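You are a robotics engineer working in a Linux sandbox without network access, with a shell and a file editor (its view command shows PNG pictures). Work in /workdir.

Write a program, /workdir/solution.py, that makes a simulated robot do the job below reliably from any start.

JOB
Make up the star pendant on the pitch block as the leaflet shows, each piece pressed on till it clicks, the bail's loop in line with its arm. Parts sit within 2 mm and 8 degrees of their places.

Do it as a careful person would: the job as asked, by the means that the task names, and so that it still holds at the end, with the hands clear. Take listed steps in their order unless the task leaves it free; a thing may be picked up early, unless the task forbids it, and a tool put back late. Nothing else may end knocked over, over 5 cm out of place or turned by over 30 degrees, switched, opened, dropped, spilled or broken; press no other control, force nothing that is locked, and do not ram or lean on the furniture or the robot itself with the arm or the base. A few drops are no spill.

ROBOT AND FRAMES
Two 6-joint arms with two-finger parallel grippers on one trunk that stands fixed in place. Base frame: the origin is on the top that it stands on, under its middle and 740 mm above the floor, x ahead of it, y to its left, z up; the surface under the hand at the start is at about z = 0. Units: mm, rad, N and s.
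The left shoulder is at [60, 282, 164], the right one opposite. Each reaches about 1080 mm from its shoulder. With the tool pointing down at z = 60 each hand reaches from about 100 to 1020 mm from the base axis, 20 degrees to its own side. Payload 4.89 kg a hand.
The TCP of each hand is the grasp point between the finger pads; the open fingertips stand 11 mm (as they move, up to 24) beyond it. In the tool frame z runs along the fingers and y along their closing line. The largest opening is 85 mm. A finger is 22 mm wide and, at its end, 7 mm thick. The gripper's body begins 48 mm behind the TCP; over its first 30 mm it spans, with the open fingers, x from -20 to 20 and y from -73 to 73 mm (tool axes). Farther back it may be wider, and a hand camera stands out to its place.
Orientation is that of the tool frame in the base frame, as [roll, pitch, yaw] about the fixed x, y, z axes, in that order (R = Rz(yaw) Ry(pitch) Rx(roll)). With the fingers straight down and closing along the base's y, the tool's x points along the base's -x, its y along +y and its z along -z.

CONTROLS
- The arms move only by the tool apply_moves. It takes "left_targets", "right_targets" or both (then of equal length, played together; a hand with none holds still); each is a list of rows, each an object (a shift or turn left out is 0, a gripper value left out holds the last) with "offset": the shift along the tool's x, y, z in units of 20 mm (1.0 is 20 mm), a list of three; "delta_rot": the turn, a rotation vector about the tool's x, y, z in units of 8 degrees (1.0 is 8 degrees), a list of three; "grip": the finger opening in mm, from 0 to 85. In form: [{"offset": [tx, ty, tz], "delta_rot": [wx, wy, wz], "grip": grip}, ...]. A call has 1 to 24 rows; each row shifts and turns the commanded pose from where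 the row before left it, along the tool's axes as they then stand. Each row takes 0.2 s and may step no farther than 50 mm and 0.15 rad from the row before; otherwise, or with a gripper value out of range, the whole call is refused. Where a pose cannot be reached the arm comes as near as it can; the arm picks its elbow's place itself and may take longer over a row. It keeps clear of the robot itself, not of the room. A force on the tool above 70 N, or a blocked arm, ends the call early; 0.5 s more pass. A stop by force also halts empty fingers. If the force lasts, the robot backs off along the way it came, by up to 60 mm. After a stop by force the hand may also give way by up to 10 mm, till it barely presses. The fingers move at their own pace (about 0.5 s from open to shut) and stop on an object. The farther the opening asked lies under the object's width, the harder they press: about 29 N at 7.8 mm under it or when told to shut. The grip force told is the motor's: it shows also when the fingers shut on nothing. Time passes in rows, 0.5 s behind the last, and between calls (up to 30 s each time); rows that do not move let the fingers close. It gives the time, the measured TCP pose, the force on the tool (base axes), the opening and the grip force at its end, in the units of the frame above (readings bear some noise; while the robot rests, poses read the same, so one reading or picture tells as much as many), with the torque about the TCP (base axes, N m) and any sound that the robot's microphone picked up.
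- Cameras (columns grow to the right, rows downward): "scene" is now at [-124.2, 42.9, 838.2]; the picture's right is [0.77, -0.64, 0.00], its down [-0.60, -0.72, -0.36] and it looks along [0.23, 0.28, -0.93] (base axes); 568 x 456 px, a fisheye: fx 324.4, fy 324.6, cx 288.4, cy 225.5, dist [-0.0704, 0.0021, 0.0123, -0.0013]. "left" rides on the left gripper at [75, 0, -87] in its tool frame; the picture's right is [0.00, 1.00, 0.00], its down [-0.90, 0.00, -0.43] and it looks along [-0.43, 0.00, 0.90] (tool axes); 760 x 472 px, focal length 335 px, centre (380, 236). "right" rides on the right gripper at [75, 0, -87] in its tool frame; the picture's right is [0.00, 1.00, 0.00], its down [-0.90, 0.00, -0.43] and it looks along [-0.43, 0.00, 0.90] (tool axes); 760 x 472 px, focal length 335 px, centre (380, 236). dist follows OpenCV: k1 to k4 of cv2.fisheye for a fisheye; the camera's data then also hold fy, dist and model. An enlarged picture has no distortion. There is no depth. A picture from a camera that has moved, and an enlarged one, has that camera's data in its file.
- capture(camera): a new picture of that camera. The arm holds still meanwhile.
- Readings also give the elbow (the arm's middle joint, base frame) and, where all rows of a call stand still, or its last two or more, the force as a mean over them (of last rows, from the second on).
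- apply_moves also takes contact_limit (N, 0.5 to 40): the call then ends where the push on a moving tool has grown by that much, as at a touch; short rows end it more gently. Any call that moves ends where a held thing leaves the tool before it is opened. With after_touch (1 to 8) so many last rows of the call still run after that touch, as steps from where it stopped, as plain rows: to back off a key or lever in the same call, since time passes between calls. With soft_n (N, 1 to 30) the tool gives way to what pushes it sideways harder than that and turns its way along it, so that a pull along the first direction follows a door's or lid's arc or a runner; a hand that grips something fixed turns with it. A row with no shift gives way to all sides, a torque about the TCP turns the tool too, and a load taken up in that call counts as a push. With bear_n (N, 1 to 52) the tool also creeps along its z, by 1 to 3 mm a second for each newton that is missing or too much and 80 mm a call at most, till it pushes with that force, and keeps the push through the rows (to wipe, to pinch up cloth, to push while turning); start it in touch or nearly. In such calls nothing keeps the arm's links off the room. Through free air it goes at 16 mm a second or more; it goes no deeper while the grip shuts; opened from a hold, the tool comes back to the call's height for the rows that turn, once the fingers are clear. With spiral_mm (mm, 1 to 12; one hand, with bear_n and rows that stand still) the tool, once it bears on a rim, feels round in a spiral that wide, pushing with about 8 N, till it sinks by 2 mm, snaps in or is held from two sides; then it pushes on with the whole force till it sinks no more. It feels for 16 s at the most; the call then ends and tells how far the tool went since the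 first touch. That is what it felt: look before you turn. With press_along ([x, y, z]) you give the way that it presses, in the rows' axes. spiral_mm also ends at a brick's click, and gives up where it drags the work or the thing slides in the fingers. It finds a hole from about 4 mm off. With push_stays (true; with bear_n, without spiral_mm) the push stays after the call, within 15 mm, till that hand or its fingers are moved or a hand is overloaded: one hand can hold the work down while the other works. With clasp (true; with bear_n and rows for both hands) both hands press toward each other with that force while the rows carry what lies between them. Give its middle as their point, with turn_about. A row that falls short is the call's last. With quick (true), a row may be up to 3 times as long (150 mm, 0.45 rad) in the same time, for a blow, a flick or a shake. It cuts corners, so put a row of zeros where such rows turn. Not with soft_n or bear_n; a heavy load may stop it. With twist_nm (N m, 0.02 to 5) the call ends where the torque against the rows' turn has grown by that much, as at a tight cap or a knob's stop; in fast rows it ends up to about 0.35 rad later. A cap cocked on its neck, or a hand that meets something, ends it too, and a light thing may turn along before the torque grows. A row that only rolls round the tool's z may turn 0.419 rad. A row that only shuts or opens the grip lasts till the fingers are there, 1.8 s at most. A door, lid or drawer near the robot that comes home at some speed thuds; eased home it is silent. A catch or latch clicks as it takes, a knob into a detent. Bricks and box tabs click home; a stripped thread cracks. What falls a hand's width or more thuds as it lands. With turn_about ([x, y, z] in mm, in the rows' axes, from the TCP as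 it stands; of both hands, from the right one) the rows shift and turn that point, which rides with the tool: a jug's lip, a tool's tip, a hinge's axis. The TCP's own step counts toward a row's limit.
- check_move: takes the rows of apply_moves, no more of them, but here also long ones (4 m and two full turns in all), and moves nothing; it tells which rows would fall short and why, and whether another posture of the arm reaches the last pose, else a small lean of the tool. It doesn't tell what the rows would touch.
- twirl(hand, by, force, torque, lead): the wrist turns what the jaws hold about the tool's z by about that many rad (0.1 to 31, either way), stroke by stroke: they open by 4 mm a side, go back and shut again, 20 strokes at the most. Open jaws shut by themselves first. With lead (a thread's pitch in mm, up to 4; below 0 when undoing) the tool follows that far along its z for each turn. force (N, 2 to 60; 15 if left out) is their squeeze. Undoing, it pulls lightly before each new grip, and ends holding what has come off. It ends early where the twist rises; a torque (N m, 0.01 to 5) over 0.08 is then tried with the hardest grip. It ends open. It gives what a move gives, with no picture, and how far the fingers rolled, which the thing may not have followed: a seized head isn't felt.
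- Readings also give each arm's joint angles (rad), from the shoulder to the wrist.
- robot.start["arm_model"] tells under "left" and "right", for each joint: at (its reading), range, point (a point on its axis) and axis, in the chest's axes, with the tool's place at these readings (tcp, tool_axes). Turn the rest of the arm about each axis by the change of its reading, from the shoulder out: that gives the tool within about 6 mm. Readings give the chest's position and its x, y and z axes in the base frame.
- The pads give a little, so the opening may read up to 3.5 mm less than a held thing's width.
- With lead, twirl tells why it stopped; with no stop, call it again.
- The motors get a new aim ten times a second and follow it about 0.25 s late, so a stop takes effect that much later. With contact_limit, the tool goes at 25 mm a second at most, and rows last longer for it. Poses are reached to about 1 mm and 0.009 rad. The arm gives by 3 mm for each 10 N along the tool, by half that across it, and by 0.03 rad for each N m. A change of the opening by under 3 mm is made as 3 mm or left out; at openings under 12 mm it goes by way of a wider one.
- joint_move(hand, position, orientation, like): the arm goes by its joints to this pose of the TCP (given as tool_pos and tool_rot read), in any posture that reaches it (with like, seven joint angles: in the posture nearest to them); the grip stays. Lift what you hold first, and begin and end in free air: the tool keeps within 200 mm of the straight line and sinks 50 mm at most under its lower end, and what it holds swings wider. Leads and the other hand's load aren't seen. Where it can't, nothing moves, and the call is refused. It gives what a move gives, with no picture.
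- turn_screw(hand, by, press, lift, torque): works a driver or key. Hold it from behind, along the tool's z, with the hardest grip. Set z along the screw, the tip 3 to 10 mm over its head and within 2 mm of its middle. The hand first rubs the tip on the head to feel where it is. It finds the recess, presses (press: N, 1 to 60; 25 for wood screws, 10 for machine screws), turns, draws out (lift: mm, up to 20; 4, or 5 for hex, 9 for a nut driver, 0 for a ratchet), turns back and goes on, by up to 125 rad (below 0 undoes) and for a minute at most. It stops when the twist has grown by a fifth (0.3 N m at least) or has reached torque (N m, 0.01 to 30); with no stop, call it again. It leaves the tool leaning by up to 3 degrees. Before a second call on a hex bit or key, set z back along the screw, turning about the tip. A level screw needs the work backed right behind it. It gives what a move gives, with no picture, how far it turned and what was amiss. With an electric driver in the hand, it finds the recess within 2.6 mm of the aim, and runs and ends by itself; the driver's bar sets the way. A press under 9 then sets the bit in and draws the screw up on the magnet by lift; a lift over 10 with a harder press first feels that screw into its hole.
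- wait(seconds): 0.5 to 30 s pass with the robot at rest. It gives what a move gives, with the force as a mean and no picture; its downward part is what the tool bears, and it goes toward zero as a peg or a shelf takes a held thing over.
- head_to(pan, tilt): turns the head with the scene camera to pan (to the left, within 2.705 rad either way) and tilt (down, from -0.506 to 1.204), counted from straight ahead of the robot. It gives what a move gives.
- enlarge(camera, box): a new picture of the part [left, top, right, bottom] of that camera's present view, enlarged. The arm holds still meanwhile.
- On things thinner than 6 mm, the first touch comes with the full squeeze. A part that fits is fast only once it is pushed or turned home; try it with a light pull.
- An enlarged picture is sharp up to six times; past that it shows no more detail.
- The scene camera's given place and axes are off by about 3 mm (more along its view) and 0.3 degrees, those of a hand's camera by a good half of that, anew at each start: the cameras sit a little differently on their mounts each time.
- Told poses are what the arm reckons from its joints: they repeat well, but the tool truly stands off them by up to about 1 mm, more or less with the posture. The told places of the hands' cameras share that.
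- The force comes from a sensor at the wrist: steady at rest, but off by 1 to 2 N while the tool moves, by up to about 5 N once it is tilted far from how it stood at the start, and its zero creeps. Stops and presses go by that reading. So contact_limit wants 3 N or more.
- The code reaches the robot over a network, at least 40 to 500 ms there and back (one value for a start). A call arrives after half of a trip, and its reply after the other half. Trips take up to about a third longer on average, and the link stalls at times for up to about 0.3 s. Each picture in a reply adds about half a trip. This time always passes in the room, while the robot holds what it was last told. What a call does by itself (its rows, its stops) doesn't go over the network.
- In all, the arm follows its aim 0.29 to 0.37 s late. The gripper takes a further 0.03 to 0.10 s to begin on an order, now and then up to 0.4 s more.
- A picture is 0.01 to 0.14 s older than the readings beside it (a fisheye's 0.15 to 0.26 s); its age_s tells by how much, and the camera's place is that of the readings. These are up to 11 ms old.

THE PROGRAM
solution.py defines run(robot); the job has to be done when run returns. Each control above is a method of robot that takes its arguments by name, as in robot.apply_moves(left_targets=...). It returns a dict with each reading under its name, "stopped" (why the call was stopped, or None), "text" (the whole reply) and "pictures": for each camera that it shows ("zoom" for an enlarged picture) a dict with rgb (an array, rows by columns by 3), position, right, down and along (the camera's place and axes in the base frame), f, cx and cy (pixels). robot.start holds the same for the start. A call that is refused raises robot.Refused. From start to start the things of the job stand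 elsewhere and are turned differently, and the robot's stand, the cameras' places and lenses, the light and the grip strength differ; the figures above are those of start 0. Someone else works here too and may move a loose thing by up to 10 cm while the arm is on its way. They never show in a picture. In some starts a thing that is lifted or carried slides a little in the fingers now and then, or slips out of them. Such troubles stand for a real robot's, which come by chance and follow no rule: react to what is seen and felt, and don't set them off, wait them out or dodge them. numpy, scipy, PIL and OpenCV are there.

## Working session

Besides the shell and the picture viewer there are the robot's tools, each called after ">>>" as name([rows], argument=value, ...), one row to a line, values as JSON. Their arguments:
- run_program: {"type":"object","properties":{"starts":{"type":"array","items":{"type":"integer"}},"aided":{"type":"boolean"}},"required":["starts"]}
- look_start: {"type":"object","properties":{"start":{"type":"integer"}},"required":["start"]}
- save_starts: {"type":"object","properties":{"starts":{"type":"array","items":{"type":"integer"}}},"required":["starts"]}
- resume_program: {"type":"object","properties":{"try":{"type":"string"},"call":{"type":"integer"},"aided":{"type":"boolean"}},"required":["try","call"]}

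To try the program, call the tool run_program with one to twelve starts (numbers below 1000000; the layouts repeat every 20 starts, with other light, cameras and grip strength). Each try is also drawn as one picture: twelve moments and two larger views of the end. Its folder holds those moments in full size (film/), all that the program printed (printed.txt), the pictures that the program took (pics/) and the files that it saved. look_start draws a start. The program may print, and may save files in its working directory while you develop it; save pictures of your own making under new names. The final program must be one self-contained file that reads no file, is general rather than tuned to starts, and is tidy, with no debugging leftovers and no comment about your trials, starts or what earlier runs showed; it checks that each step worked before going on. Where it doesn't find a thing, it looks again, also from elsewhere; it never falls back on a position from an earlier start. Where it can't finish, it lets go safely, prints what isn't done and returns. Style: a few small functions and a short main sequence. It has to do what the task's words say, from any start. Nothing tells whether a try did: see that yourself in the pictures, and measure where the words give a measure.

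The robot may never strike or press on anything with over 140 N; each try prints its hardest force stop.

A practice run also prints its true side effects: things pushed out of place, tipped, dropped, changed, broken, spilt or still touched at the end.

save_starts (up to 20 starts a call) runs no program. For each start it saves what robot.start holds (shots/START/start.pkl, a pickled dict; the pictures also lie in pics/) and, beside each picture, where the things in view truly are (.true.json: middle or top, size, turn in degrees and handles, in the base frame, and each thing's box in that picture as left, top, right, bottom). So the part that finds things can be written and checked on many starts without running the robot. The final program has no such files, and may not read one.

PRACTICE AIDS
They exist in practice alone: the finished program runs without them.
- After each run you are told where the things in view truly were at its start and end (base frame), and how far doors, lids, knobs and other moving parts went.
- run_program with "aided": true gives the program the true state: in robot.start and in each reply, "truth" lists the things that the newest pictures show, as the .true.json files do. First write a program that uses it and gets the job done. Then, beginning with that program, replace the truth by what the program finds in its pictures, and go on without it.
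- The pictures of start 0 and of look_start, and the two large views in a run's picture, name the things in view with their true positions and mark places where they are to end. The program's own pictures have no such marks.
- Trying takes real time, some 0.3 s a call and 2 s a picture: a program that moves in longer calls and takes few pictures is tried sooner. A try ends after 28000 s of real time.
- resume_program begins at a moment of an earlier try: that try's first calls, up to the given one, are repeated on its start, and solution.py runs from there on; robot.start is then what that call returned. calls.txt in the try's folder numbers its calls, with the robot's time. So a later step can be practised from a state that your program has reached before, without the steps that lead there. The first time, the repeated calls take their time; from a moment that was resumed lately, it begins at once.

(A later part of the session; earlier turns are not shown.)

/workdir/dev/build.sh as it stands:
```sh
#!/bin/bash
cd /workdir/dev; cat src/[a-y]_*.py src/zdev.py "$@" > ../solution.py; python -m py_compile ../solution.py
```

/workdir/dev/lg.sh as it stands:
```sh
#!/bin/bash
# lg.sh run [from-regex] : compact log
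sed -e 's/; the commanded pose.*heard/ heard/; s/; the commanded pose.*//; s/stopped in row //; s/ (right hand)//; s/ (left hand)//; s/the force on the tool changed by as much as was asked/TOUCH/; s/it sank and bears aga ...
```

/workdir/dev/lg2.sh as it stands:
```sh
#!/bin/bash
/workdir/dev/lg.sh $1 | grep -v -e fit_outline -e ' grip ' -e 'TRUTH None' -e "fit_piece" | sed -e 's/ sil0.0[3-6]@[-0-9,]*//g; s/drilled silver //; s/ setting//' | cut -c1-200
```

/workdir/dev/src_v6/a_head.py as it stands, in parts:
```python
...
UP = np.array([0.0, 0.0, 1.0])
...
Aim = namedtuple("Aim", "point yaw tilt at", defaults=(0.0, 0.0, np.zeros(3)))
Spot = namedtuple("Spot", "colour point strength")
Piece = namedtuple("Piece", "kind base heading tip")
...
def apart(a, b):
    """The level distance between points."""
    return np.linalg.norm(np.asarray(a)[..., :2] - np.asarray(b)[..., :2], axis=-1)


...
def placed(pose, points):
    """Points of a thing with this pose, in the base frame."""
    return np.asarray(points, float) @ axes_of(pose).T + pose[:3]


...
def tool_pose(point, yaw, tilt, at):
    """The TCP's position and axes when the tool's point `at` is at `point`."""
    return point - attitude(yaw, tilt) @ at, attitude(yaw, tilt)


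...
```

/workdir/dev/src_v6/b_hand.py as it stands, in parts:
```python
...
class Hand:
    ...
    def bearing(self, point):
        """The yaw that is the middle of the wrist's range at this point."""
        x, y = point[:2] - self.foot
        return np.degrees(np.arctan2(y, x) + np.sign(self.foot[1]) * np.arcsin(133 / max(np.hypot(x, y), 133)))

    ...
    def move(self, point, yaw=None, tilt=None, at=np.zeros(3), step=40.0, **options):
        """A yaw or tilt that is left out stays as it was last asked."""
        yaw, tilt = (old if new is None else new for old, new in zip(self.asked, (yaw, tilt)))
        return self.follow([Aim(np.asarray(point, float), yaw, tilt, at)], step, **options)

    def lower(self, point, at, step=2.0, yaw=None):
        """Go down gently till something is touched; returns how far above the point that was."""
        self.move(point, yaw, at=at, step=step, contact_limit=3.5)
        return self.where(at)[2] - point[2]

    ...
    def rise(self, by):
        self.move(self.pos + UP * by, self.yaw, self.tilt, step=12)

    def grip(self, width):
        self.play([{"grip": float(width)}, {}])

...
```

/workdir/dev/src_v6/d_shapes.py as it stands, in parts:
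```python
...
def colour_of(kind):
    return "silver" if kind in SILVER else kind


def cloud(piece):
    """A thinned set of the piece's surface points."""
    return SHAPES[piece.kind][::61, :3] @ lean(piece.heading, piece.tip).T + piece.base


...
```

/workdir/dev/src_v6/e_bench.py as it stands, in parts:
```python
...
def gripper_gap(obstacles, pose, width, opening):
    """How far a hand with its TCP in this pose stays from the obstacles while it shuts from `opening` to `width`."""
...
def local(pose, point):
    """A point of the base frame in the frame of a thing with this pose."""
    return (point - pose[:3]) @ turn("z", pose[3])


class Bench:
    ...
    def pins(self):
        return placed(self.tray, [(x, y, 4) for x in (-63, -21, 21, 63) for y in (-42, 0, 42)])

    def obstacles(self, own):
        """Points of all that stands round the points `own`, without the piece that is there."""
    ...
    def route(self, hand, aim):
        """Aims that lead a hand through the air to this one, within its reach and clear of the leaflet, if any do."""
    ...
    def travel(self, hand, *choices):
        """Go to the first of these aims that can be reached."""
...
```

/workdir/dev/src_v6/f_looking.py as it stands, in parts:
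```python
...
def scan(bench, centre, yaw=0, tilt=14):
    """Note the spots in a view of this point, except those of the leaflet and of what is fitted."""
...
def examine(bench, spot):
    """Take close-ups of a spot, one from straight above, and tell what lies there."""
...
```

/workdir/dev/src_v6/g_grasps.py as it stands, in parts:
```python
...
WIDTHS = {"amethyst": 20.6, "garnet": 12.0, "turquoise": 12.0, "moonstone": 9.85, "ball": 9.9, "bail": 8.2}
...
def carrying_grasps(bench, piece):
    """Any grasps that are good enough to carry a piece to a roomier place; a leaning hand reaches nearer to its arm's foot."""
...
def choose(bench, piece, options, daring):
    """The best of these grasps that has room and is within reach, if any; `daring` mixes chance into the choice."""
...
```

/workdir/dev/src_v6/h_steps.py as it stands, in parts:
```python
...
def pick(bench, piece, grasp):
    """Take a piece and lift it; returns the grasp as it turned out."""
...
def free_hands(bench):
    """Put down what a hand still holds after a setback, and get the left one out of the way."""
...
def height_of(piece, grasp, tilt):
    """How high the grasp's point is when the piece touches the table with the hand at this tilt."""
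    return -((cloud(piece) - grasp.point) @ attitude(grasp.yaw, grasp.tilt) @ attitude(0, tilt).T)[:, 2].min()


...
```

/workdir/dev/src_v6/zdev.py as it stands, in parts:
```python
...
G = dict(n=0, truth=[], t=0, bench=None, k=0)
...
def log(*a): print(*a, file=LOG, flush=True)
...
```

View /workdir/pics/ends.png

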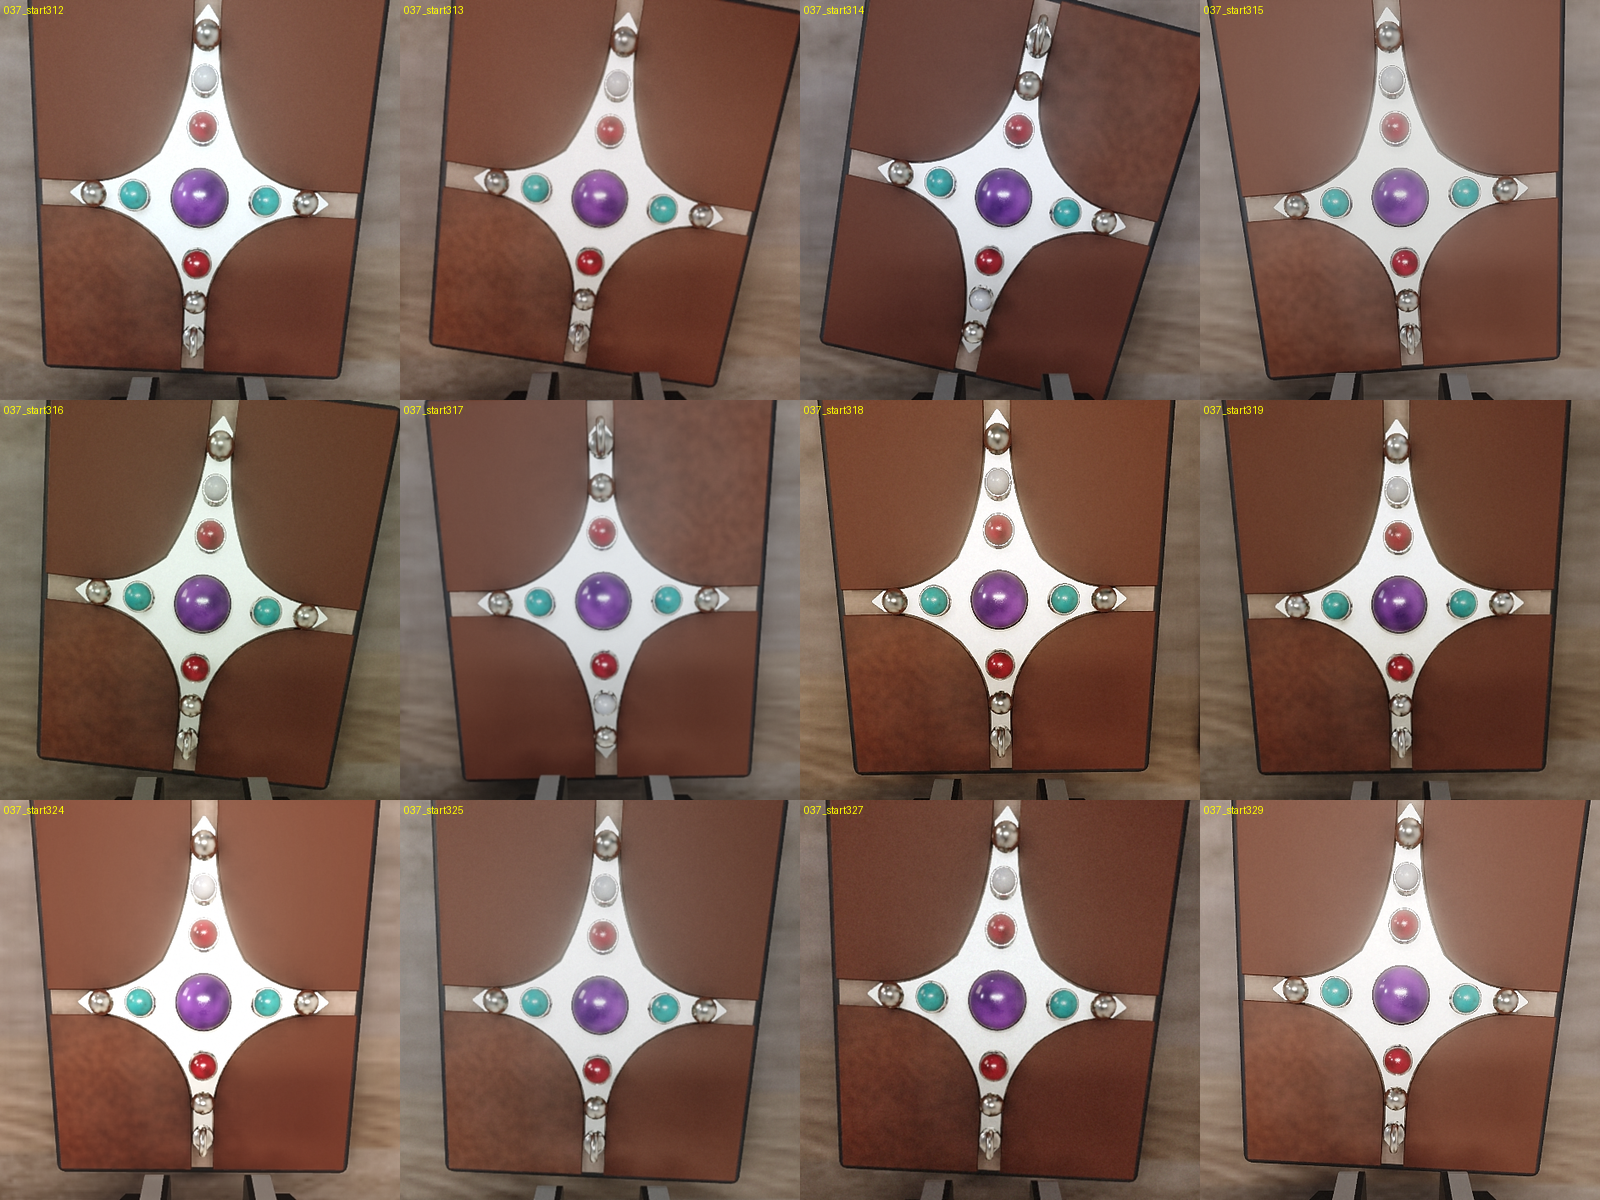

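View /workdir/pics/dist.png

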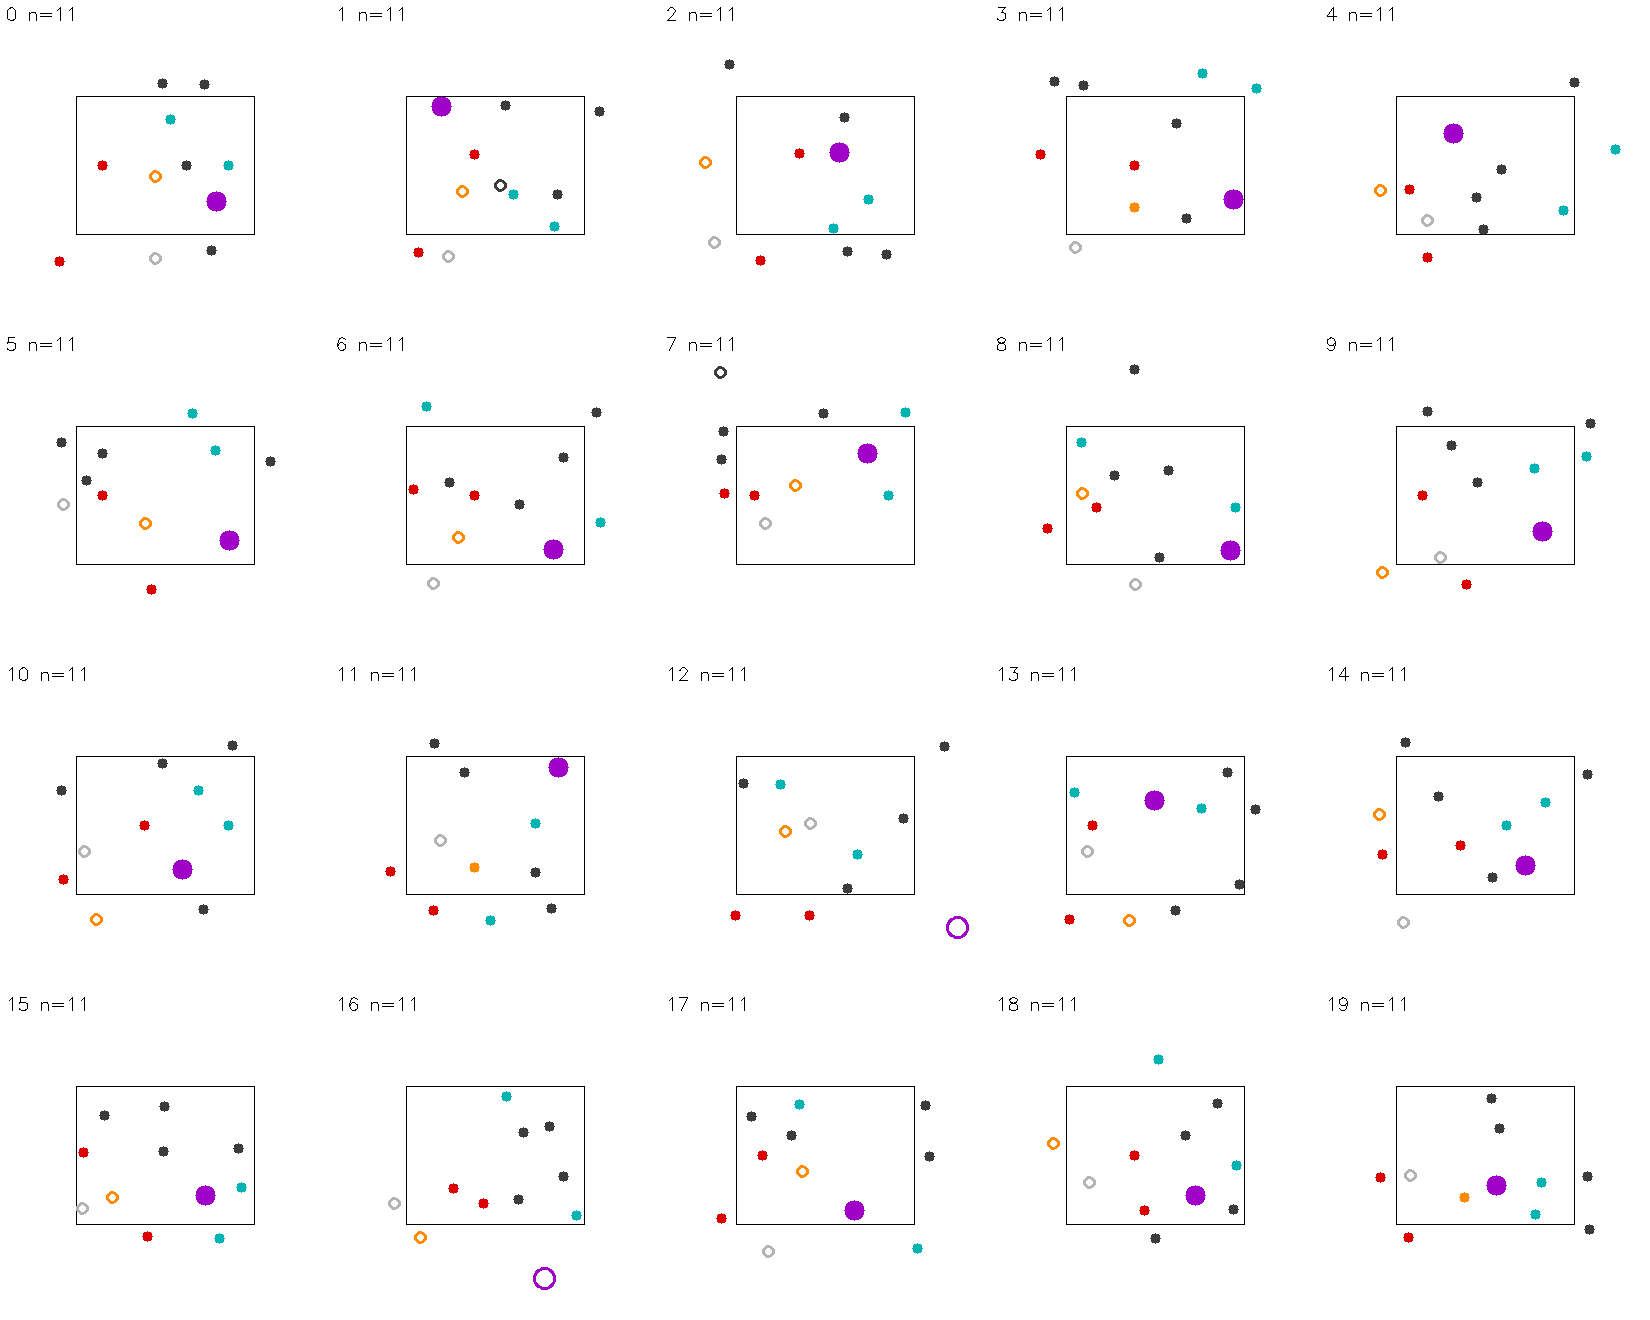

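```bash
cd /workdir/dev; cat > e30.py <<'EOF'

G['cap'] = 4000
def kind_of(name): return next(k for k in WIDTHS if k in name)
def scatter(bench, rng):
    hand = bench.right
    scan(bench, bench.tray[:3]); things = [dict(t) for t in G['truth'] if t['size'][0] < 30]
    order = sorted(things, key=lambda t: rng.random() - (kind_of(t['name']) in ('bail', 'moonstone', 'amethyst')) * 0.4)
    for t in order[:9]:
        kind = kind_of(t['name']); c = np.array(t['centre'], float)
        try:
            hand.grip(30)
            piece = examine(bench, Spot(colour_of(kind), c, 1)) if t['tilt'] > 20 and kind != 'ball' else Piece(kind, bench.floor(c), 0, 0)
            if not piece: continue
            if apart(bench.pins(), c).min() < 3: continue
            grasp = choose(bench, piece, carrying_grasps(bench, piece)[::3], 1)
            if not grasp: continue
            grasp = pick(bench, piece, grasp); h = height_of(piece, grasp, grasp.tilt)
            r = 11 if kind == 'amethyst' else 8 if piece.tip else 6.5
            for _ in range(300):
                q = rng.uniform(-1, 1, 2) * [120, 100]
                if rng.random() < 0.12: q = np.sign(q) * ([89, 69] - rng.uniform(r, r + 8, 2))
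                p = placed(bench.tray, [*q, 0])
                if not ((abs(q) < [89 - r, 69 - r]).all() or (abs(q) > [95 + r, 75 + r]).any()): continue
                if min(apart(p, o['centre']) - (11 if o['name'] == 'amethyst' else 6.5) for o in things if o is not t) < r + 1: continue
                if local(bench.leaflet, p)[0] > -25 or (abs(local(bench.block, p))[:2] < [68 + 15, 79 + 15]).all(): continue
                yaw = hand.bearing(p) + rng.uniform(-140, 140); tilt = 55 * (rng.random() < 0.2 and kind != 'ball')
                floor = bench.floor(p); obst = bench.obstacles(cloud(piece))
                z = next((z for z in range(1, 22) if gripper_gap(obst, tool_pose(floor + UP * (h + z), yaw, tilt, grasp.at), grasp.width, grasp.width + 7) > 1.5), None)
                if z and bench.route(hand, Aim(floor + UP * (h + 50), yaw, tilt, grasp.at)): break
            bench.travel(hand, Aim(floor + UP * (h + 50), yaw, tilt, grasp.at))
            hand.move(floor + UP * (h + z + 8), at=grasp.at, step=15)
            hand.lower(floor + UP * (h + z), grasp.at, 3)
            hand.grip(max(hand.width + 7, 12)); hand.rise(45); hand.move(floor + UP * 80, tilt=0, at=grasp.at)
            bench.spots = [s for s in bench.spots if apart(s.point, c) > 8] + [Spot(colour_of(kind), floor + UP * 6, 1)]; t['centre'] = floor
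        except Setback as e:
            log('scatter setback', e); free_hands(bench)
    bench.spots, bench.examined, bench.handled_at = [], [], None
    log('SCATTERED')
_seat_star = seat_star
def seat_star(bench):
    _seat_star(bench)
    if not bench.fitted:
        seed = int(abs(bench.right.mount).sum() * 1e5); np.random.seed(seed)
        scatter(bench, np.random.default_rng(seed))
EOF
./build.sh e30.py
```

```text
(no output)
```

>>> run_program(starts=[400,402,403,405,406,408,410,411,413,414,417,419], aided=true)

```text
start 400: the program ran to its end; ended at 1542 s after 1054 calls; force stops 0; side effects: none; picture: runs/038_start400/film.png
truly, at the start (base frame, mm): pitch block middle [312.0, 142.0, 12.0], turned -87.0 degrees; big silver star middle [303.0, 343.0, 17.0], turned -91.0 degrees; amethyst middle [267.0, -126.0, 15.0], turned 76.0 degrees; leaflet middle [535.0, 171.0, 133.0], turned -89.0 degrees; plate tray middle [304.0, 343.0, 7.0], turned -91.0 degrees; stone tray middle [303.0, -75.0, 7.0], turned -90.0 degrees
truly, at the end (base frame, mm): pitch block middle [312.0, 142.0, 12.0], turned -87.0 degrees; big silver star middle [313.0, 142.0, 26.0], turned -87.0 degrees; amethyst middle [314.0, 142.0, 32.0], turned -24.0 degrees; garnet setting middle [289.0, 141.0, 30.0], turned 25.0 degrees; garnet setting middle [339.0, 143.0, 30.0], turned 150.0 degrees; turquoise setting middle [313.0, 167.0, 30.0], turned -98.0 degrees; turquoise setting middle [315.0, 117.0, 30.0], turned 130.0 degrees; moonstone setting middle [273.0, 140.0, 30.0], turned 164.0 degrees; drilled silver ball middle [355.0, 144.0, 28.0], turned 112.0 degrees; drilled silver ball middle [258.0, 139.0, 28.0], turned -62.0 degrees; drilled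 silver ball middle [312.0, 183.0, 28.0], turned 67.0 degrees; drilled silver ball middle [316.0, 101.0, 28.0], turned -154.0 degrees; bail middle [370.0, 145.0, 34.0], turned 93.0 degrees; stone tray middle [303.0, -75.0, 7.0], turned -90.0 degrees; leaflet middle [535.0, 171.0, 133.0], turned -89.0 degrees
Trying again: stopped in row 12 (right hand): the held thing left the tool; the commanded pose is now the measured one
Trying again: the fingers did not get the bail
Trying again: the star is not where it was
The pendant is made up.
calls 1054 sim 1542s real 1883s

start 402: the program ran to its end; ended at 1325 s after 948 calls; force stops 0; side effects: none; picture: runs/038_start402/film.png
truly, at the start (base frame, mm): pitch block middle [318.0, 119.0, 12.0], turned -94.0 degrees; big silver star middle [314.0, 310.0, 17.0], turned -71.0 degrees; leaflet middle [544.0, 101.0, 133.0], turned -93.0 degrees; plate tray middle [315.0, 310.0, 7.0], turned -71.0 degrees; stone tray middle [303.0, -95.0, 7.0], turned -78.0 degrees
truly, at the end (base frame, mm): pitch block middle [318.0, 119.0, 12.0], turned -94.0 degrees; big silver star middle [319.0, 119.0, 26.0], turned -94.0 degrees; amethyst middle [320.0, 119.0, 32.0], turned 93.0 degrees; garnet setting middle [345.0, 117.0, 30.0], turned -107.0 degrees; garnet setting middle [295.0, 121.0, 30.0], turned -145.0 degrees; turquoise setting middle [322.0, 144.0, 30.0], turned 17.0 degrees; turquoise setting middle [319.0, 94.0, 30.0], turned -64.0 degrees; moonstone setting middle [279.0, 122.0, 30.0], turned 83.0 degrees; drilled silver ball middle [318.0, 78.0, 28.0], turned 63.0 degrees; drilled silver ball middle [264.0, 122.0, 28.0], turned -29.0 degrees; drilled silver ball middle [323.0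, 160.0, 28.0], turned 4.0 degrees; drilled silver ball middle [361.0, 116.0, 28.0], turned 150.0 degrees; bail middle [376.0, 115.0, 34.0], turned -93.0 degrees; stone tray middle [303.0, -95.0, 7.0], turned -78.0 degrees
Trying again: the ball did not go into its place
The pendant is made up.
calls 948 sim 1325s real 1659s

start 403: the program ran to its end; ended at 1583 s after 1002 calls; force stops 0; side effects: none; picture: runs/038_start403/film.png
truly, at the start (base frame, mm): pitch block middle [298.0, 38.0, 12.0], turned -95.0 degrees; big silver star middle [307.0, 196.0, 17.0], turned -90.0 degrees; turquoise setting middle [395.0, -222.0, 6.0], turned -22.0 degrees; turquoise setting middle [380.0, -276.0, 6.0], turned -135.0 degrees; drilled silver ball middle [387.0, -74.0, 4.0], turned -75.0 degrees; drilled silver ball middle [345.0, -196.0, 10.0], turned -90.0 degrees; drilled silver ball middle [383.0, -103.0, 4.0], turned -84.0 degrees; leaflet middle [538.0, 89.0, 133.0], turned -81.0 degrees; plate tray middle [308.0, 196.0, 7.0], turned -90.0 degrees; stone tray middle [303.0, -175.0, 7.0], turned -90.0 degrees
truly, at the end (base frame, mm): pitch block middle [299.0, 38.0, 12.0], turned -96.0 degrees; big silver star middle [300.0, 38.0, 26.0], turned -96.0 degrees; amethyst middle [301.0, 38.0, 32.0], turned -66.0 degrees; garnet setting middle [326.0, 35.0, 30.0], turned 64.0 degrees; garnet setting middle [276.0, 40.0, 30.0], turned 63.0 degrees; turquoise setting middle [303.0, 62.0, 30.0], turned -81.0 degrees; turquoise setting middle [299.0, 13.0, 30.0], turned -18.0 degrees; moonstone setting middle [260.0, 42.0, 30.0], turned 154.0 degrees; drilled silver ball middle [297.0, -3.0, 28.0], turned 63.0 degrees; drilled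 silver ball middle [305.0, 78.0, 28.0], turned -30.0 degrees; drilled silver ball middle [342.0, 34.0, 28.0], turned -117.0 degrees; drilled silver ball middle [245.0, 43.0, 28.0], turned 106.0 degrees; bail middle [356.0, 32.0, 34.0], turned -95.0 degrees; stone tray middle [303.0, -175.0, 7.0], turned -90.0 degrees
The pendant is made up.
calls 1002 sim 1583s real 1871s

start 405: the program ran to its end; ended at 1188 s after 840 calls; force stops 0; side effects: none; picture: runs/038_start405/film.png
truly, at the start (base frame, mm): pitch block middle [199.0, 135.0, 12.0], turned -93.0 degrees; big silver star middle [208.0, 320.0, 17.0], turned -89.0 degrees; amethyst middle [158.0, -139.0, 15.0], turned -75.0 degrees; leaflet middle [433.0, 84.0, 133.0], turned -83.0 degrees; stone tray middle [203.0, -75.0, 7.0], turned -90.0 degrees; plate tray middle [209.0, 320.0, 7.0], turned -89.0 degrees
truly, at the end (base frame, mm): pitch block middle [199.0, 136.0, 12.0], turned -93.0 degrees; big silver star middle [200.0, 135.0, 26.0], turned -93.0 degrees; amethyst middle [201.0, 135.0, 32.0], turned -122.0 degrees; garnet setting middle [226.0, 134.0, 30.0], turned -145.0 degrees; garnet setting middle [176.0, 137.0, 30.0], turned -105.0 degrees; turquoise setting middle [200.0, 110.0, 30.0], turned -88.0 degrees; turquoise setting middle [202.0, 160.0, 30.0], turned 144.0 degrees; moonstone setting middle [160.0, 137.0, 30.0], turned -174.0 degrees; drilled silver ball middle [199.0, 94.0, 28.0], turned 101.0 degrees; drilled silver ball middle [242.0, 133.0, 28.0], turned 110.0 degrees; drilled silver ball middle [203.0, 176.0, 28.0], turned 0.0 degrees; drilled silver ball middle [145.0, 138.0, 28.0], turned 53.0 degrees; bail middle [257.0, 133.0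, 34.0], turned -93.0 degrees; stone tray middle [203.0, -75.0, 7.0], turned -90.0 degrees
The pendant is made up.
calls 840 sim 1188s real 1540s

start 406: the program ran to its end; ended at 1641 s after 1103 calls; force stops 0; side effects: none; picture: runs/038_start406/film.png
truly, at the start (base frame, mm): pitch block middle [303.0, 110.0, 12.0], turned -94.0 degrees; big silver star middle [337.0, 357.0, 17.0], turned -81.0 degrees; amethyst middle [249.0, -133.0, 15.0], turned 150.0 degrees; turquoise setting middle [392.0, -6.0, 6.0], turned -123.0 degrees; leaflet middle [549.0, 153.0, 133.0], turned -89.0 degrees; plate tray middle [338.0, 357.0, 7.0], turned -81.0 degrees; stone tray middle [303.0, -75.0, 7.0], turned -90.0 degrees
truly, at the end (base frame, mm): pitch block middle [303.0, 110.0, 12.0], turned -94.0 degrees; big silver star middle [304.0, 110.0, 26.0], turned -94.0 degrees; turquoise setting middle [307.0, 135.0, 30.0], turned -41.0 degrees; turquoise setting middle [303.0, 85.0, 30.0], turned 32.0 degrees; drilled silver ball middle [302.0, 69.0, 28.0], turned -55.0 degrees; bail middle [364.0, 7.0, 9.0], turned 99.0 degrees; stone tray middle [304.0, -75.0, 7.0], turned -90.0 degrees; leaflet middle [549.0, 153.0, 133.0], turned -89.0 degrees; plate tray middle [338.0, 357.0, 7.0], turned -81.0 degrees
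Trying again: the fingers did not get the garnet
Stopped: the bail could not be fitted
Not fitted: bail
calls 1103 sim 1641s real 1867s

start 408: the program ran to its end; ended at 1599 s after 1001 calls; force stops 0; side effects: none; picture: runs/038_start408/film.png
truly, at the start (base frame, mm): pitch block middle [304.0, 142.0, 12.0], turned -101.0 degrees; big silver star middle [329.0, 326.0, 17.0], turned -94.0 degrees; leaflet middle [546.0, 26.0, 133.0], turned -86.0 degrees; plate tray middle [330.0, 326.0, 7.0], turned -94.0 degrees
truly, at the end (base frame, mm): pitch block middle [305.0, 143.0, 12.0], turned -101.0 degrees; big silver star middle [306.0, 143.0, 26.0], turned -101.0 degrees; amethyst middle [307.0, 142.0, 32.0], turned 153.0 degrees; garnet setting middle [331.0, 138.0, 30.0], turned 93.0 degrees; garnet setting middle [282.0, 147.0, 30.0], turned -67.0 degrees; turquoise setting middle [302.0, 118.0, 30.0], turned -81.0 degrees; turquoise setting middle [311.0, 167.0, 30.0], turned 73.0 degrees; moonstone setting middle [266.0, 150.0, 30.0], turned 101.0 degrees; drilled silver ball middle [299.0, 102.0, 28.0], turned 145.0 degrees; drilled silver ball middle [314.0, 183.0, 28.0], turned 57.0 degrees; drilled silver ball middle [251.0, 153.0, 28.0], turned -123.0 degrees; drilled silver ball middle [347.0, 135.0, 28.0], turned 101.0 degrees; bail middle [361.0, 132.0, 34.0], turned -100.0 degrees; stone tray middle [303.0, -75.0, 7.0], turned -90.0 degrees; leaflet middle [546.0, 26.0, 133.0], turned -86.0 degrees
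The pendant is made up.
calls 1001 sim 1599s real 1900s

start 410: the program ran to its end; ended at 1825 s after 1073 calls; force stops 1, the hardest at 70 N; side effects: none; picture: runs/038_start410/film.png
truly, at the start (base frame, mm): pitch block middle [307.0, 139.0, 12.0], turned -81.0 degrees; big silver star middle [293.0, 342.0, 17.0], turned -106.0 degrees; amethyst middle [259.0, -92.0, 15.0], turned -60.0 degrees; drilled silver ball middle [383.0, -142.0, 4.0], turned -137.0 degrees; leaflet middle [544.0, 83.0, 133.0], turned -98.0 degrees; plate tray middle [294.0, 342.0, 7.0], turned -106.0 degrees
truly, at the end (base frame, mm): pitch block middle [307.0, 138.0, 12.0], turned -81.0 degrees; big silver star middle [308.0, 139.0, 26.0], turned -81.0 degrees; amethyst middle [309.0, 139.0, 32.0], turned -72.0 degrees; garnet setting middle [284.0, 135.0, 30.0], turned 127.0 degrees; garnet setting middle [333.0, 143.0, 30.0], turned -119.0 degrees; turquoise setting middle [305.0, 163.0, 30.0], turned 130.0 degrees; turquoise setting middle [313.0, 114.0, 30.0], turned 136.0 degrees; moonstone setting middle [268.0, 132.0, 30.0], turned -33.0 degrees; drilled silver ball middle [253.0, 130.0, 28.0], turned -28.0 degrees; drilled silver ball middle [349.0, 145.0, 28.0], turned -64.0 degrees; drilled silver ball middle [302.0, 179.0, 28.0], turned -51.0 degrees; drilled silver ball middle [315.0, 98.0, 28.0], turned 73.0 degrees; bail middle [364.0, 148.0, 34.0], turned -81.0 degrees; stone tray middle [303.0, -75.0, 7.0], turned -90.0 degrees
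Trying again: the fingers did not get the turquoise
Trying again: the fingers did not get the turquoise
Trying again: the fingers did not get the turquoise
Trying again: the fingers did not get the bail
Trying again: the fingers did not get the bail
Trying again: the fingers did not get the bail
The pendant is made up.
calls 1073 sim 1825s real 1941s

start 411: the program ran to its end; ended at 1486 s after 981 calls; force stops 0; side effects: none; picture: runs/038_start411/film.png
truly, at the start (base frame, mm): pitch block middle [317.0, 149.0, 12.0], turned -89.0 degrees; big silver star middle [311.0, 305.0, 17.0], turned -87.0 degrees; amethyst middle [361.0, -138.0, 15.0], turned 159.0 degrees; drilled silver ball middle [385.0, -14.0, 4.0], turned -99.0 degrees; leaflet middle [533.0, 156.0, 133.0], turned -95.0 degrees; plate tray middle [312.0, 305.0, 7.0], turned -87.0 degrees; stone tray middle [303.0, -75.0, 7.0], turned -90.0 degrees
truly, at the end (base frame, mm): pitch block middle [317.0, 149.0, 12.0], turned -89.0 degrees; big silver star middle [318.0, 149.0, 26.0], turned -88.0 degrees; amethyst middle [319.0, 149.0, 32.0], turned 116.0 degrees; garnet setting middle [344.0, 150.0, 30.0], turned 160.0 degrees; garnet setting middle [294.0, 149.0, 30.0], turned 163.0 degrees; turquoise setting middle [318.0, 174.0, 30.0], turned -11.0 degrees; turquoise setting middle [320.0, 124.0, 30.0], turned 164.0 degrees; moonstone setting middle [278.0, 148.0, 30.0], turned 140.0 degrees; drilled silver ball middle [360.0, 150.0, 28.0], turned -154.0 degrees; drilled silver ball middle [320.0, 108.0, 28.0], turned -30.0 degrees; drilled silver ball middle [263.0, 148.0, 28.0], turned 94.0 degrees; drilled silver ball middle [318.0, 190.0, 28.0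], turned -134.0 degrees; bail middle [374.0, 151.0, 34.0], turned -89.0 degrees; stone tray middle [303.0, -75.0, 7.0], turned -90.0 degrees; leaflet middle [533.0, 156.0, 133.0], turned -95.0 degrees
Trying again: the fingers did not get the ball
The pendant is made up.
calls 981 sim 1486s real 1666s

start 413: the program ran to its end; ended at 1446 s after 1009 calls; force stops 0; side effects: none; picture: runs/038_start413/film.png
truly, at the start (base frame, mm): pitch block middle [267.0, 124.0, 12.0], turned -99.0 degrees; big silver star middle [271.0, 309.0, 17.0], turned -88.0 degrees; leaflet middle [491.0, 65.0, 133.0], turned -97.0 degrees; plate tray middle [272.0, 309.0, 7.0], turned -88.0 degrees; stone tray middle [253.0, -75.0, 7.0], turned -90.0 degrees
truly, at the end (base frame, mm): pitch block middle [267.0, 124.0, 12.0], turned -99.0 degrees; big silver star middle [269.0, 124.0, 26.0], turned -99.0 degrees; amethyst middle [270.0, 124.0, 32.0], turned -25.0 degrees; garnet setting middle [294.0, 120.0, 30.0], turned -166.0 degrees; garnet setting middle [245.0, 128.0, 30.0], turned 113.0 degrees; turquoise setting middle [266.0, 99.0, 30.0], turned -56.0 degrees; turquoise setting middle [273.0, 148.0, 30.0], turned -50.0 degrees; moonstone setting middle [229.0, 130.0, 30.0], turned -172.0 degrees; drilled silver ball middle [276.0, 164.0, 28.0], turned 106.0 degrees; drilled silver ball middle [214.0, 132.0, 28.0], turned 103.0 degrees; drilled silver ball middle [263.0, 83.0, 28.0], turned 147.0 degrees; drilled silver ball middle [310.0, 117.0, 28.0], turned -144.0 degrees; bail middle [324.0, 115.0, 34.0], turned -99.0 degrees; stone tray middle [253.0, -75.0, 7.0], turned -90.0 degrees
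The pendant is made up.
calls 1009 sim 1446s real 1725s

start 414: the program ran to its end; ended at 1699 s after 960 calls; force stops 0; side effects: none; picture: runs/038_start414/film.png
truly, at the start (base frame, mm): pitch block middle [313.0, 94.0, 12.0], turned 77.0 degrees; big silver star middle [307.0, 304.0, 17.0], turned -83.0 degrees; amethyst middle [263.0, -165.0, 15.0], turned -90.0 degrees; leaflet middle [532.0, 55.0, 133.0], turned -90.0 degrees; plate tray middle [308.0, 304.0, 7.0], turned -83.0 degrees; stone tray middle [303.0, -125.0, 7.0], turned -90.0 degrees
truly, at the end (base frame, mm): pitch block middle [313.0, 94.0, 12.0], turned 77.0 degrees; big silver star middle [312.0, 94.0, 26.0], turned 77.0 degrees; amethyst middle [311.0, 95.0, 32.0], turned -61.0 degrees; garnet setting middle [335.0, 89.0, 30.0], turned -13.0 degrees; garnet setting middle [287.0, 100.0, 30.0], turned -4.0 degrees; turquoise setting middle [317.0, 119.0, 30.0], turned -35.0 degrees; turquoise setting middle [306.0, 70.0, 30.0], turned -39.0 degrees; moonstone setting middle [351.0, 86.0, 30.0], turned -59.0 degrees; drilled silver ball middle [320.0, 135.0, 28.0], turned -58.0 degrees; drilled silver ball middle [366.0, 82.0, 28.0], turned 176.0 degrees; drilled silver ball middle [271.0, 104.0, 28.0], turned -171.0 degrees; drilled silver ball middle [302.0, 55.0, 28.0], turned -80.0 degrees; bail middle [257.0, 107.0, 34.0], turned 77.0 degrees; stone tray middle [303.0, -125.0, 7.0], turned -90.0 degrees
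The pendant is made up.
calls 960 sim 1698s real 1915s

start 417: the program ran to its end; ended at 2004 s after 1321 calls; force stops 0; side effects: none; picture: runs/038_start417/film.png
truly, at the start (base frame, mm): pitch block middle [319.0, 126.0, 12.0], turned 91.0 degrees; big silver star middle [301.0, 358.0, 17.0], turned -99.0 degrees; leaflet middle [519.0, 139.0, 133.0], turned -91.0 degrees; plate tray middle [302.0, 358.0, 7.0], turned -99.0 degrees; stone tray middle [303.0, -75.0, 7.0], turned -90.0 degrees
truly, at the end (base frame, mm): pitch block middle [319.0, 126.0, 12.0], turned 91.0 degrees; big silver star middle [318.0, 126.0, 26.0], turned 91.0 degrees; amethyst middle [317.0, 126.0, 32.0], turned -75.0 degrees; garnet setting middle [342.0, 127.0, 30.0], turned -157.0 degrees; garnet setting middle [292.0, 126.0, 30.0], turned -88.0 degrees; turquoise setting middle [318.0, 101.0, 30.0], turned 116.0 degrees; turquoise setting middle [317.0, 151.0, 30.0], turned 36.0 degrees; moonstone setting middle [358.0, 127.0, 30.0], turned -73.0 degrees; drilled silver ball middle [318.0, 85.0, 28.0], turned 67.0 degrees; drilled silver ball middle [276.0, 126.0, 28.0], turned -113.0 degrees; drilled silver ball middle [373.0, 127.0, 28.0], turned 115.0 degrees; drilled silver ball middle [317.0, 167.0, 28.0], turned -68.0 degrees; bail middle [262.0, 125.0, 34.0], turned 91.0 degrees; stone tray middle [303.0, -74.0, 7.0], turned -90.0 degrees; leaflet middle [519.0, 139.0, 133.0], turned -91.0 degrees
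Trying again: stopped in row 8 (right hand): the held thing left the tool; the commanded pose is now the measured one
Trying again: the fingers met something above the garnet
Trying again: the fingers met something above the garnet
Trying again: the fingers met something above the garnet
Trying again: the fingers met something above the garnet
Trying again: the fingers met something above the garnet
Trying again: the fingers met something above the garnet
Trying again: the fingers met something above the garnet
Trying again: the fingers met something above the garnet
Trying again: the fingers met something above the garnet
Trying again: stopped in row 11 (left hand): the held thing left the tool; the commanded pose is now the measured one
The pendant is made up.
calls 1321 sim 2004s real 2164s

start 419: the program ran to its end; ended at 1411 s after 1075 calls; force stops 0; side effects: none; picture: runs/038_start419/film.png
truly, at the start (base frame, mm): pitch block middle [278.0, 95.0, 12.0], turned -90.0 degrees; big silver star middle [269.0, 275.0, 17.0], turned -82.0 degrees; leaflet middle [488.0, 35.0, 133.0], turned -95.0 degrees; plate tray middle [270.0, 276.0, 7.0], turned -82.0 degrees; stone tray middle [253.0, -125.0, 7.0], turned -90.0 degrees
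truly, at the end (base frame, mm): pitch block middle [278.0, 95.0, 12.0], turned -90.0 degrees; big silver star middle [279.0, 95.0, 26.0], turned -90.0 degrees; amethyst middle [280.0, 95.0, 32.0], turned -123.0 degrees; garnet setting middle [305.0, 95.0, 30.0], turned -161.0 degrees; garnet setting middle [255.0, 94.0, 30.0], turned 113.0 degrees; turquoise setting middle [279.0, 120.0, 30.0], turned -68.0 degrees; turquoise setting middle [280.0, 70.0, 30.0], turned 24.0 degrees; moonstone setting middle [239.0, 94.0, 30.0], turned 114.0 degrees; drilled silver ball middle [279.0, 136.0, 28.0], turned 23.0 degrees; drilled silver ball middle [280.0, 54.0, 28.0], turned -69.0 degrees; drilled silver ball middle [224.0, 94.0, 28.0], turned 67.0 degrees; drilled silver ball middle [321.0, 95.0, 28.0], turned -69.0 degrees; bail middle [335.0, 95.0, 34.0], turned -90.0 degrees; stone tray middle [253.0, -126.0, 7.0], turned -90.0 degrees; leaflet middle [488.0, 35.0, 133.0], turned -95.0 degrees
Trying again: the fingers did not get the turquoise
The pendant is made up.
calls 1075 sim 1411s real 1812s
```

```bash
cd /workdir/dev; echo ---406; ./lg2.sh 038_start406 | sed -n '/=== .*bail/,$p' | grep -v scan | cut -c1-150 | head -22; echo ---417; ./lg2.sh 038_start417 | grep -B6 -A0 "met something" | grep -v -e scan -e choose | cut -c1-170 | (head -18; echo ...; tail -6); ./lg2.sh 038_start417 | grep "^===" | head -4
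```

```text
---406
=== #770 t1090 bail (0, 55.5)
#787 identify silver [359.12 2.09 6. ] -> (bail, [356.67 -1.68 11.44], 58.50, 101) TRUTH ('bail', [362.0, 7.0, 12.0], -147.0, 76)
 choose -> None
 choose -> None
#787 t1110 nudge (bail, [356.67 -1.68 11.44], 58.50, 101)
 #791 r {'cl': 4} pos [358.4, 5.6, 45.1] F [-1.1, -0.6, 0.6] w 0.0 
 #792 r {'cl': 3.5} pos [358.1, 5.4, 37.5] F [-1.4, -1.6, 1.9] w 0.0 
 #793 r {'cl': 10} pos [359.1, -16.4, 37.2] F [-1.3, -0.1, 0.0] w 0.0 
#810 identify silver [359.7 1.59 6. ] -> (bail, [357.21 -1.25 11.44], 49.50, 101) TRUTH ('bail', [364.0, 6.0, 9.0], 95.0, 101)
 choose -> None
 choose -> None
#810 t1145 nudge (bail, [357.21 -1.25 11.44], 49.50, 101)
 #815 r {'cl': 4} pos [358.6, 6.5, 45.6] F [-1.2, -0.9, 0.8] w 0.0 
 #816 r {'cl': 3.5} pos [358.4, 6.4, 37.3] F [-1.0, -0.5, 0.8] w 0.0 
 #817 r {'cl': 10} pos [355.2, -14.7, 37.4] F [-1.0, -0.5, 0.2] w 0.0 
#834 identify silver [359.18 1.37 6. ] -> (bail, [356.79 -1.28 11.44], 49.50, 101) TRUTH ('bail', [364.0, 6.0, 9.0], 95.0, 101)
 choose -> None
 choose -> None
#834 t1187 nudge (bail, [356.79 -1.28 11.44], 49.50, 101)
 #838 r {'cl': 4} pos [363.1, -0.6, 46.1] F [-0.8, -0.6, 0.9] w 0.0 
 #839 r {'cl': 3.5} pos [363.0, -0.8, 37.5] F [-1.4, -0.5, 1.0] w 0.0 
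 #840 r {'cl': 10} pos [340.8, -0.9, 37.8] F [-0.2, -0.8, 0.4] w 0.0 
---417
=== #306 t446 garnet (0, 25)
#322 identify garnet [ 372.74 -175.34 0. ] -> (garnet, [ 371.49 -176.59 0. ], 0, 0) TRUTH ('garnet', [372.0, -176.0, 6.0], 2.0, 0)
#324 t462 pick (garnet, [ 371.49 -176.59 0. ], 0, 0) ([ 371.49 -176.59 0. ], -90.14, 0, [ 7. 0. 26.5], 12.00)
 #330 r {'cl': 3.5} pos [371.1, -183.8, 32.0] F [-0.4, 0.4, 1.9] w 22.4 11: TOUCH 
Trying again: the fingers met something above the garnet
#347 identify garnet [ 372.44 -175.25 0. ] -> (garnet, [ 371.49 -176.5 0. ], 0, 0) TRUTH ('garnet', [372.0, -176.0, 6.0], 2.0, 0)
#349 t499 pick (garnet, [ 371.49 -176.5 0. ], 0, 0) ([ 371.49 -176.5 0. ], -82.64, 0, [ 8. 0. 26.5], 12.00)
 #355 r {'cl': 3.5} pos [373.2, -184.7, 31.4] F [-0.1, -0.7, 2.0] w 22.4 12: TOUCH 
Trying again: the fingers met something above the garnet
#372 identify garnet [ 372.7 -175.75 0. ] -> (garnet, [ 371.35 -176.25 0. ], 0, 0) TRUTH ('garnet', [372.0, -176.0, 6.0], 2.0, 0)
#374 t535 pick (garnet, [ 371.35 -176.25 0. ], 0, 0) ([ 371.35 -176.25 0. ], -90.14, 0, [ 7. 0. 26.5], 12.00)
 #380 r {'cl': 3.5} pos [371.6, -183.6, 31.7] F [-0.5, 0.2, 1.2] w 22.4 11: TOUCH 
Trying again: the fingers met something above the garnet
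#397 identify garnet [ 372.35 -175.52 0. ] -> (garnet, [ 371.7 -176.37 0. ], 0, 0) TRUTH ('garnet', [372.0, -176.0, 6.0], 2.0, 0)
#399 t571 pick (garnet, [ 371.7 -176.37 0. ], 0, 0) ([ 371.7 -176.37 0. ], -82.64, 0, [ 8. 0. 26.5], 12.00)
 #405 r {'cl': 3.5} pos [373.2, -184.5, 31.6] F [-0.3, -0.3, 1.5] w 22.4 12: TOUCH 
Trying again: the fingers met something above the garnet
#422 identify garnet [ 372.75 -175.39 0. ] -> (garnet, [ 371.6 -176.44 0. ], 0, 0) TRUTH ('garnet', [372.0, -176.0, 6.0], 2.0, 0)
...
=== #268 t388 amethyst (0, 0)
=== #306 t446 garnet (0, 25)
=== #593 t874 garnet (0, -25)
=== #636 t935 turquoise (25, 0)
```

```bash
cd /workdir/dev; echo ---410; ./lg2.sh 038_start410 | sed -n '/SCATTERED/,$p' | grep -B5 "did not get" | grep -v -e scan -e choose | cut -c1-170; echo ---400; ./lg.sh 038_start400 | grep -B4 -A14 "star is not where" | cut -c1-150 | grep -v grip
```

```text
---410
#454 t755 pick (turquoise, [358.37 33.97 6. ], 184.50, 90) ([353.47 34.04 6. ], 67.37, 0, [ 8. 0. 26.09], 13.86)
 #459 r {'cl': 3.5} pos [356.3, 41.4, 31.4] F [-0.3, 0.2, 0.3] w 18.1 
 #461 r pos [355.8, 41.4, 61.9] F [-0.4, -0.6, -0.2] w 0.0 3: the held thing left the tool 
Trying again: the fingers did not get the turquoise
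--
#482 t806 pick (turquoise, [358.26 34.64 6. ], 184.50, 90) ([353.94 34.58 6. ], 52.37, 0, [ 6. 0. 26.08], 14.13)
 #487 r {'cl': 3.5} pos [357.8, 38.6, 31.7] F [-0.6, -0.1, 0.3] w 18.1 
 #489 r pos [357.0, 38.2, 62.6] F [-0.6, -0.5, -0.1] w 0.0 3: the held thing left the tool 
Trying again: the fingers did not get the turquoise
--
#510 t856 pick (turquoise, [358.64 34.41 6. ], 186.00, 90) ([353.84 34.33 6. ], 67.37, 0, [ 8. 0. 26.09], 14.00)
 #515 r {'cl': 3.5} pos [357.0, 42.1, 31.9] F [-0.3, -0.3, 0.3] w 18.1 
 #517 r pos [356.5, 42.0, 62.6] F [-0.7, -0.6, -0.2] w 0.0 3: the held thing left the tool 
Trying again: the fingers did not get the turquoise
--
#911 t1549 pick (bail, [209.52 -7.85 5.44], 82.50, 101) ([209.46 0.62 4.67], 7.09, 0, [ 0. 0. 21.37], 18.94)
 #916 r {'cl': 3.5} pos [209.5, 0.8, 26.0] F [-0.5, -0.3, 0.5] w 29.7 
 #918 r pos [209.6, 1.3, 60.1] F [-1.3, -0.4, 0.2] w 0.0 4: the held thing left the tool 
Trying again: the fingers did not get the bail
--
#937 t1586 pick (bail, [209.86 -3.49 5.44], 91.50, 101) ([209.8 5.32 4.67], -0.41, 0, [ 0. 0. 21.38], 18.88)
 #942 r {'cl': 3.5} pos [209.2, 5.3, 25.0] F [-0.4, -0.5, 0.2] w 30.0 
 #944 r pos [208.6, 4.8, 58.3] F [-0.9, -0.5, -0.1] w 0.0 4: the held thing left the tool 
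Trying again: the fingers did not get the bail
--
#963 t1624 pick (bail, [211.74 2.87 5.44], 99.00, 101) ([210.52 11.59 4.67], 7.09, 0, [-3. 0. 21.38], 18.88)
 #968 r {'cl': 3.5} pos [207.4, 11.3, 26.4] F [-0.4, -0.5, 0.4] w 30.0 
 #969 r {'cl': 3.5} pos [207.3, 11.3, 26.4] F [-0.6, -0.2, 0.1] w 30.0 
 #970 r {'cl': 3.5} pos [207.4, 11.2, 25.7] F [-0.5, -0.3, 0.3] w 30.0 
 #972 r pos [207.5, 9.1, 78.0] F [-0.7, -0.8, 0.0] w 0.0 stops so far: 1, the hardest at 70 N
Trying again: the fingers did not get the bail
---400
#1023 t1493 measure_star
 fit_outline -> ([313.83 142.04 23.58 -87.27 -1.52 0.24], 0.67)
 fit_outline -> ([313.65 142.14 21.57 92.83 0.29 1.41], 0.38)
Trying again: the star is not where it was
#1030 t1505 search_block right
 search_outline -> ([312.85 142.94 23.7 -86.84], 0.80)
#1033 t1510 search_star
 search_outline -> ([539.65 93.27 14.3 -93. ], 0.58)
 search_outline -> ([560.87 73.81 14.3 87. ], 0.58)
 search_outline -> ([558.48 238.82 14.3 171. ], 0.59)
 search_outline -> ([314.53 142.97 14.3 -87. ], 0.78)
#1045 t1526 measure_star
 fit_outline -> ([314.39 142.23 23.4 -87.3 -0.01 -0.07], 0.81)
 fit_outline -> ([314.3 142.31 23.04 92.72 0.32 -0.29], 0.42)
 fit_outline -> ([314.36 142.14 23.7 -87.19], 0.71)
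The pendant is made up.
calls 1054 sim 1542s real 1883s
```

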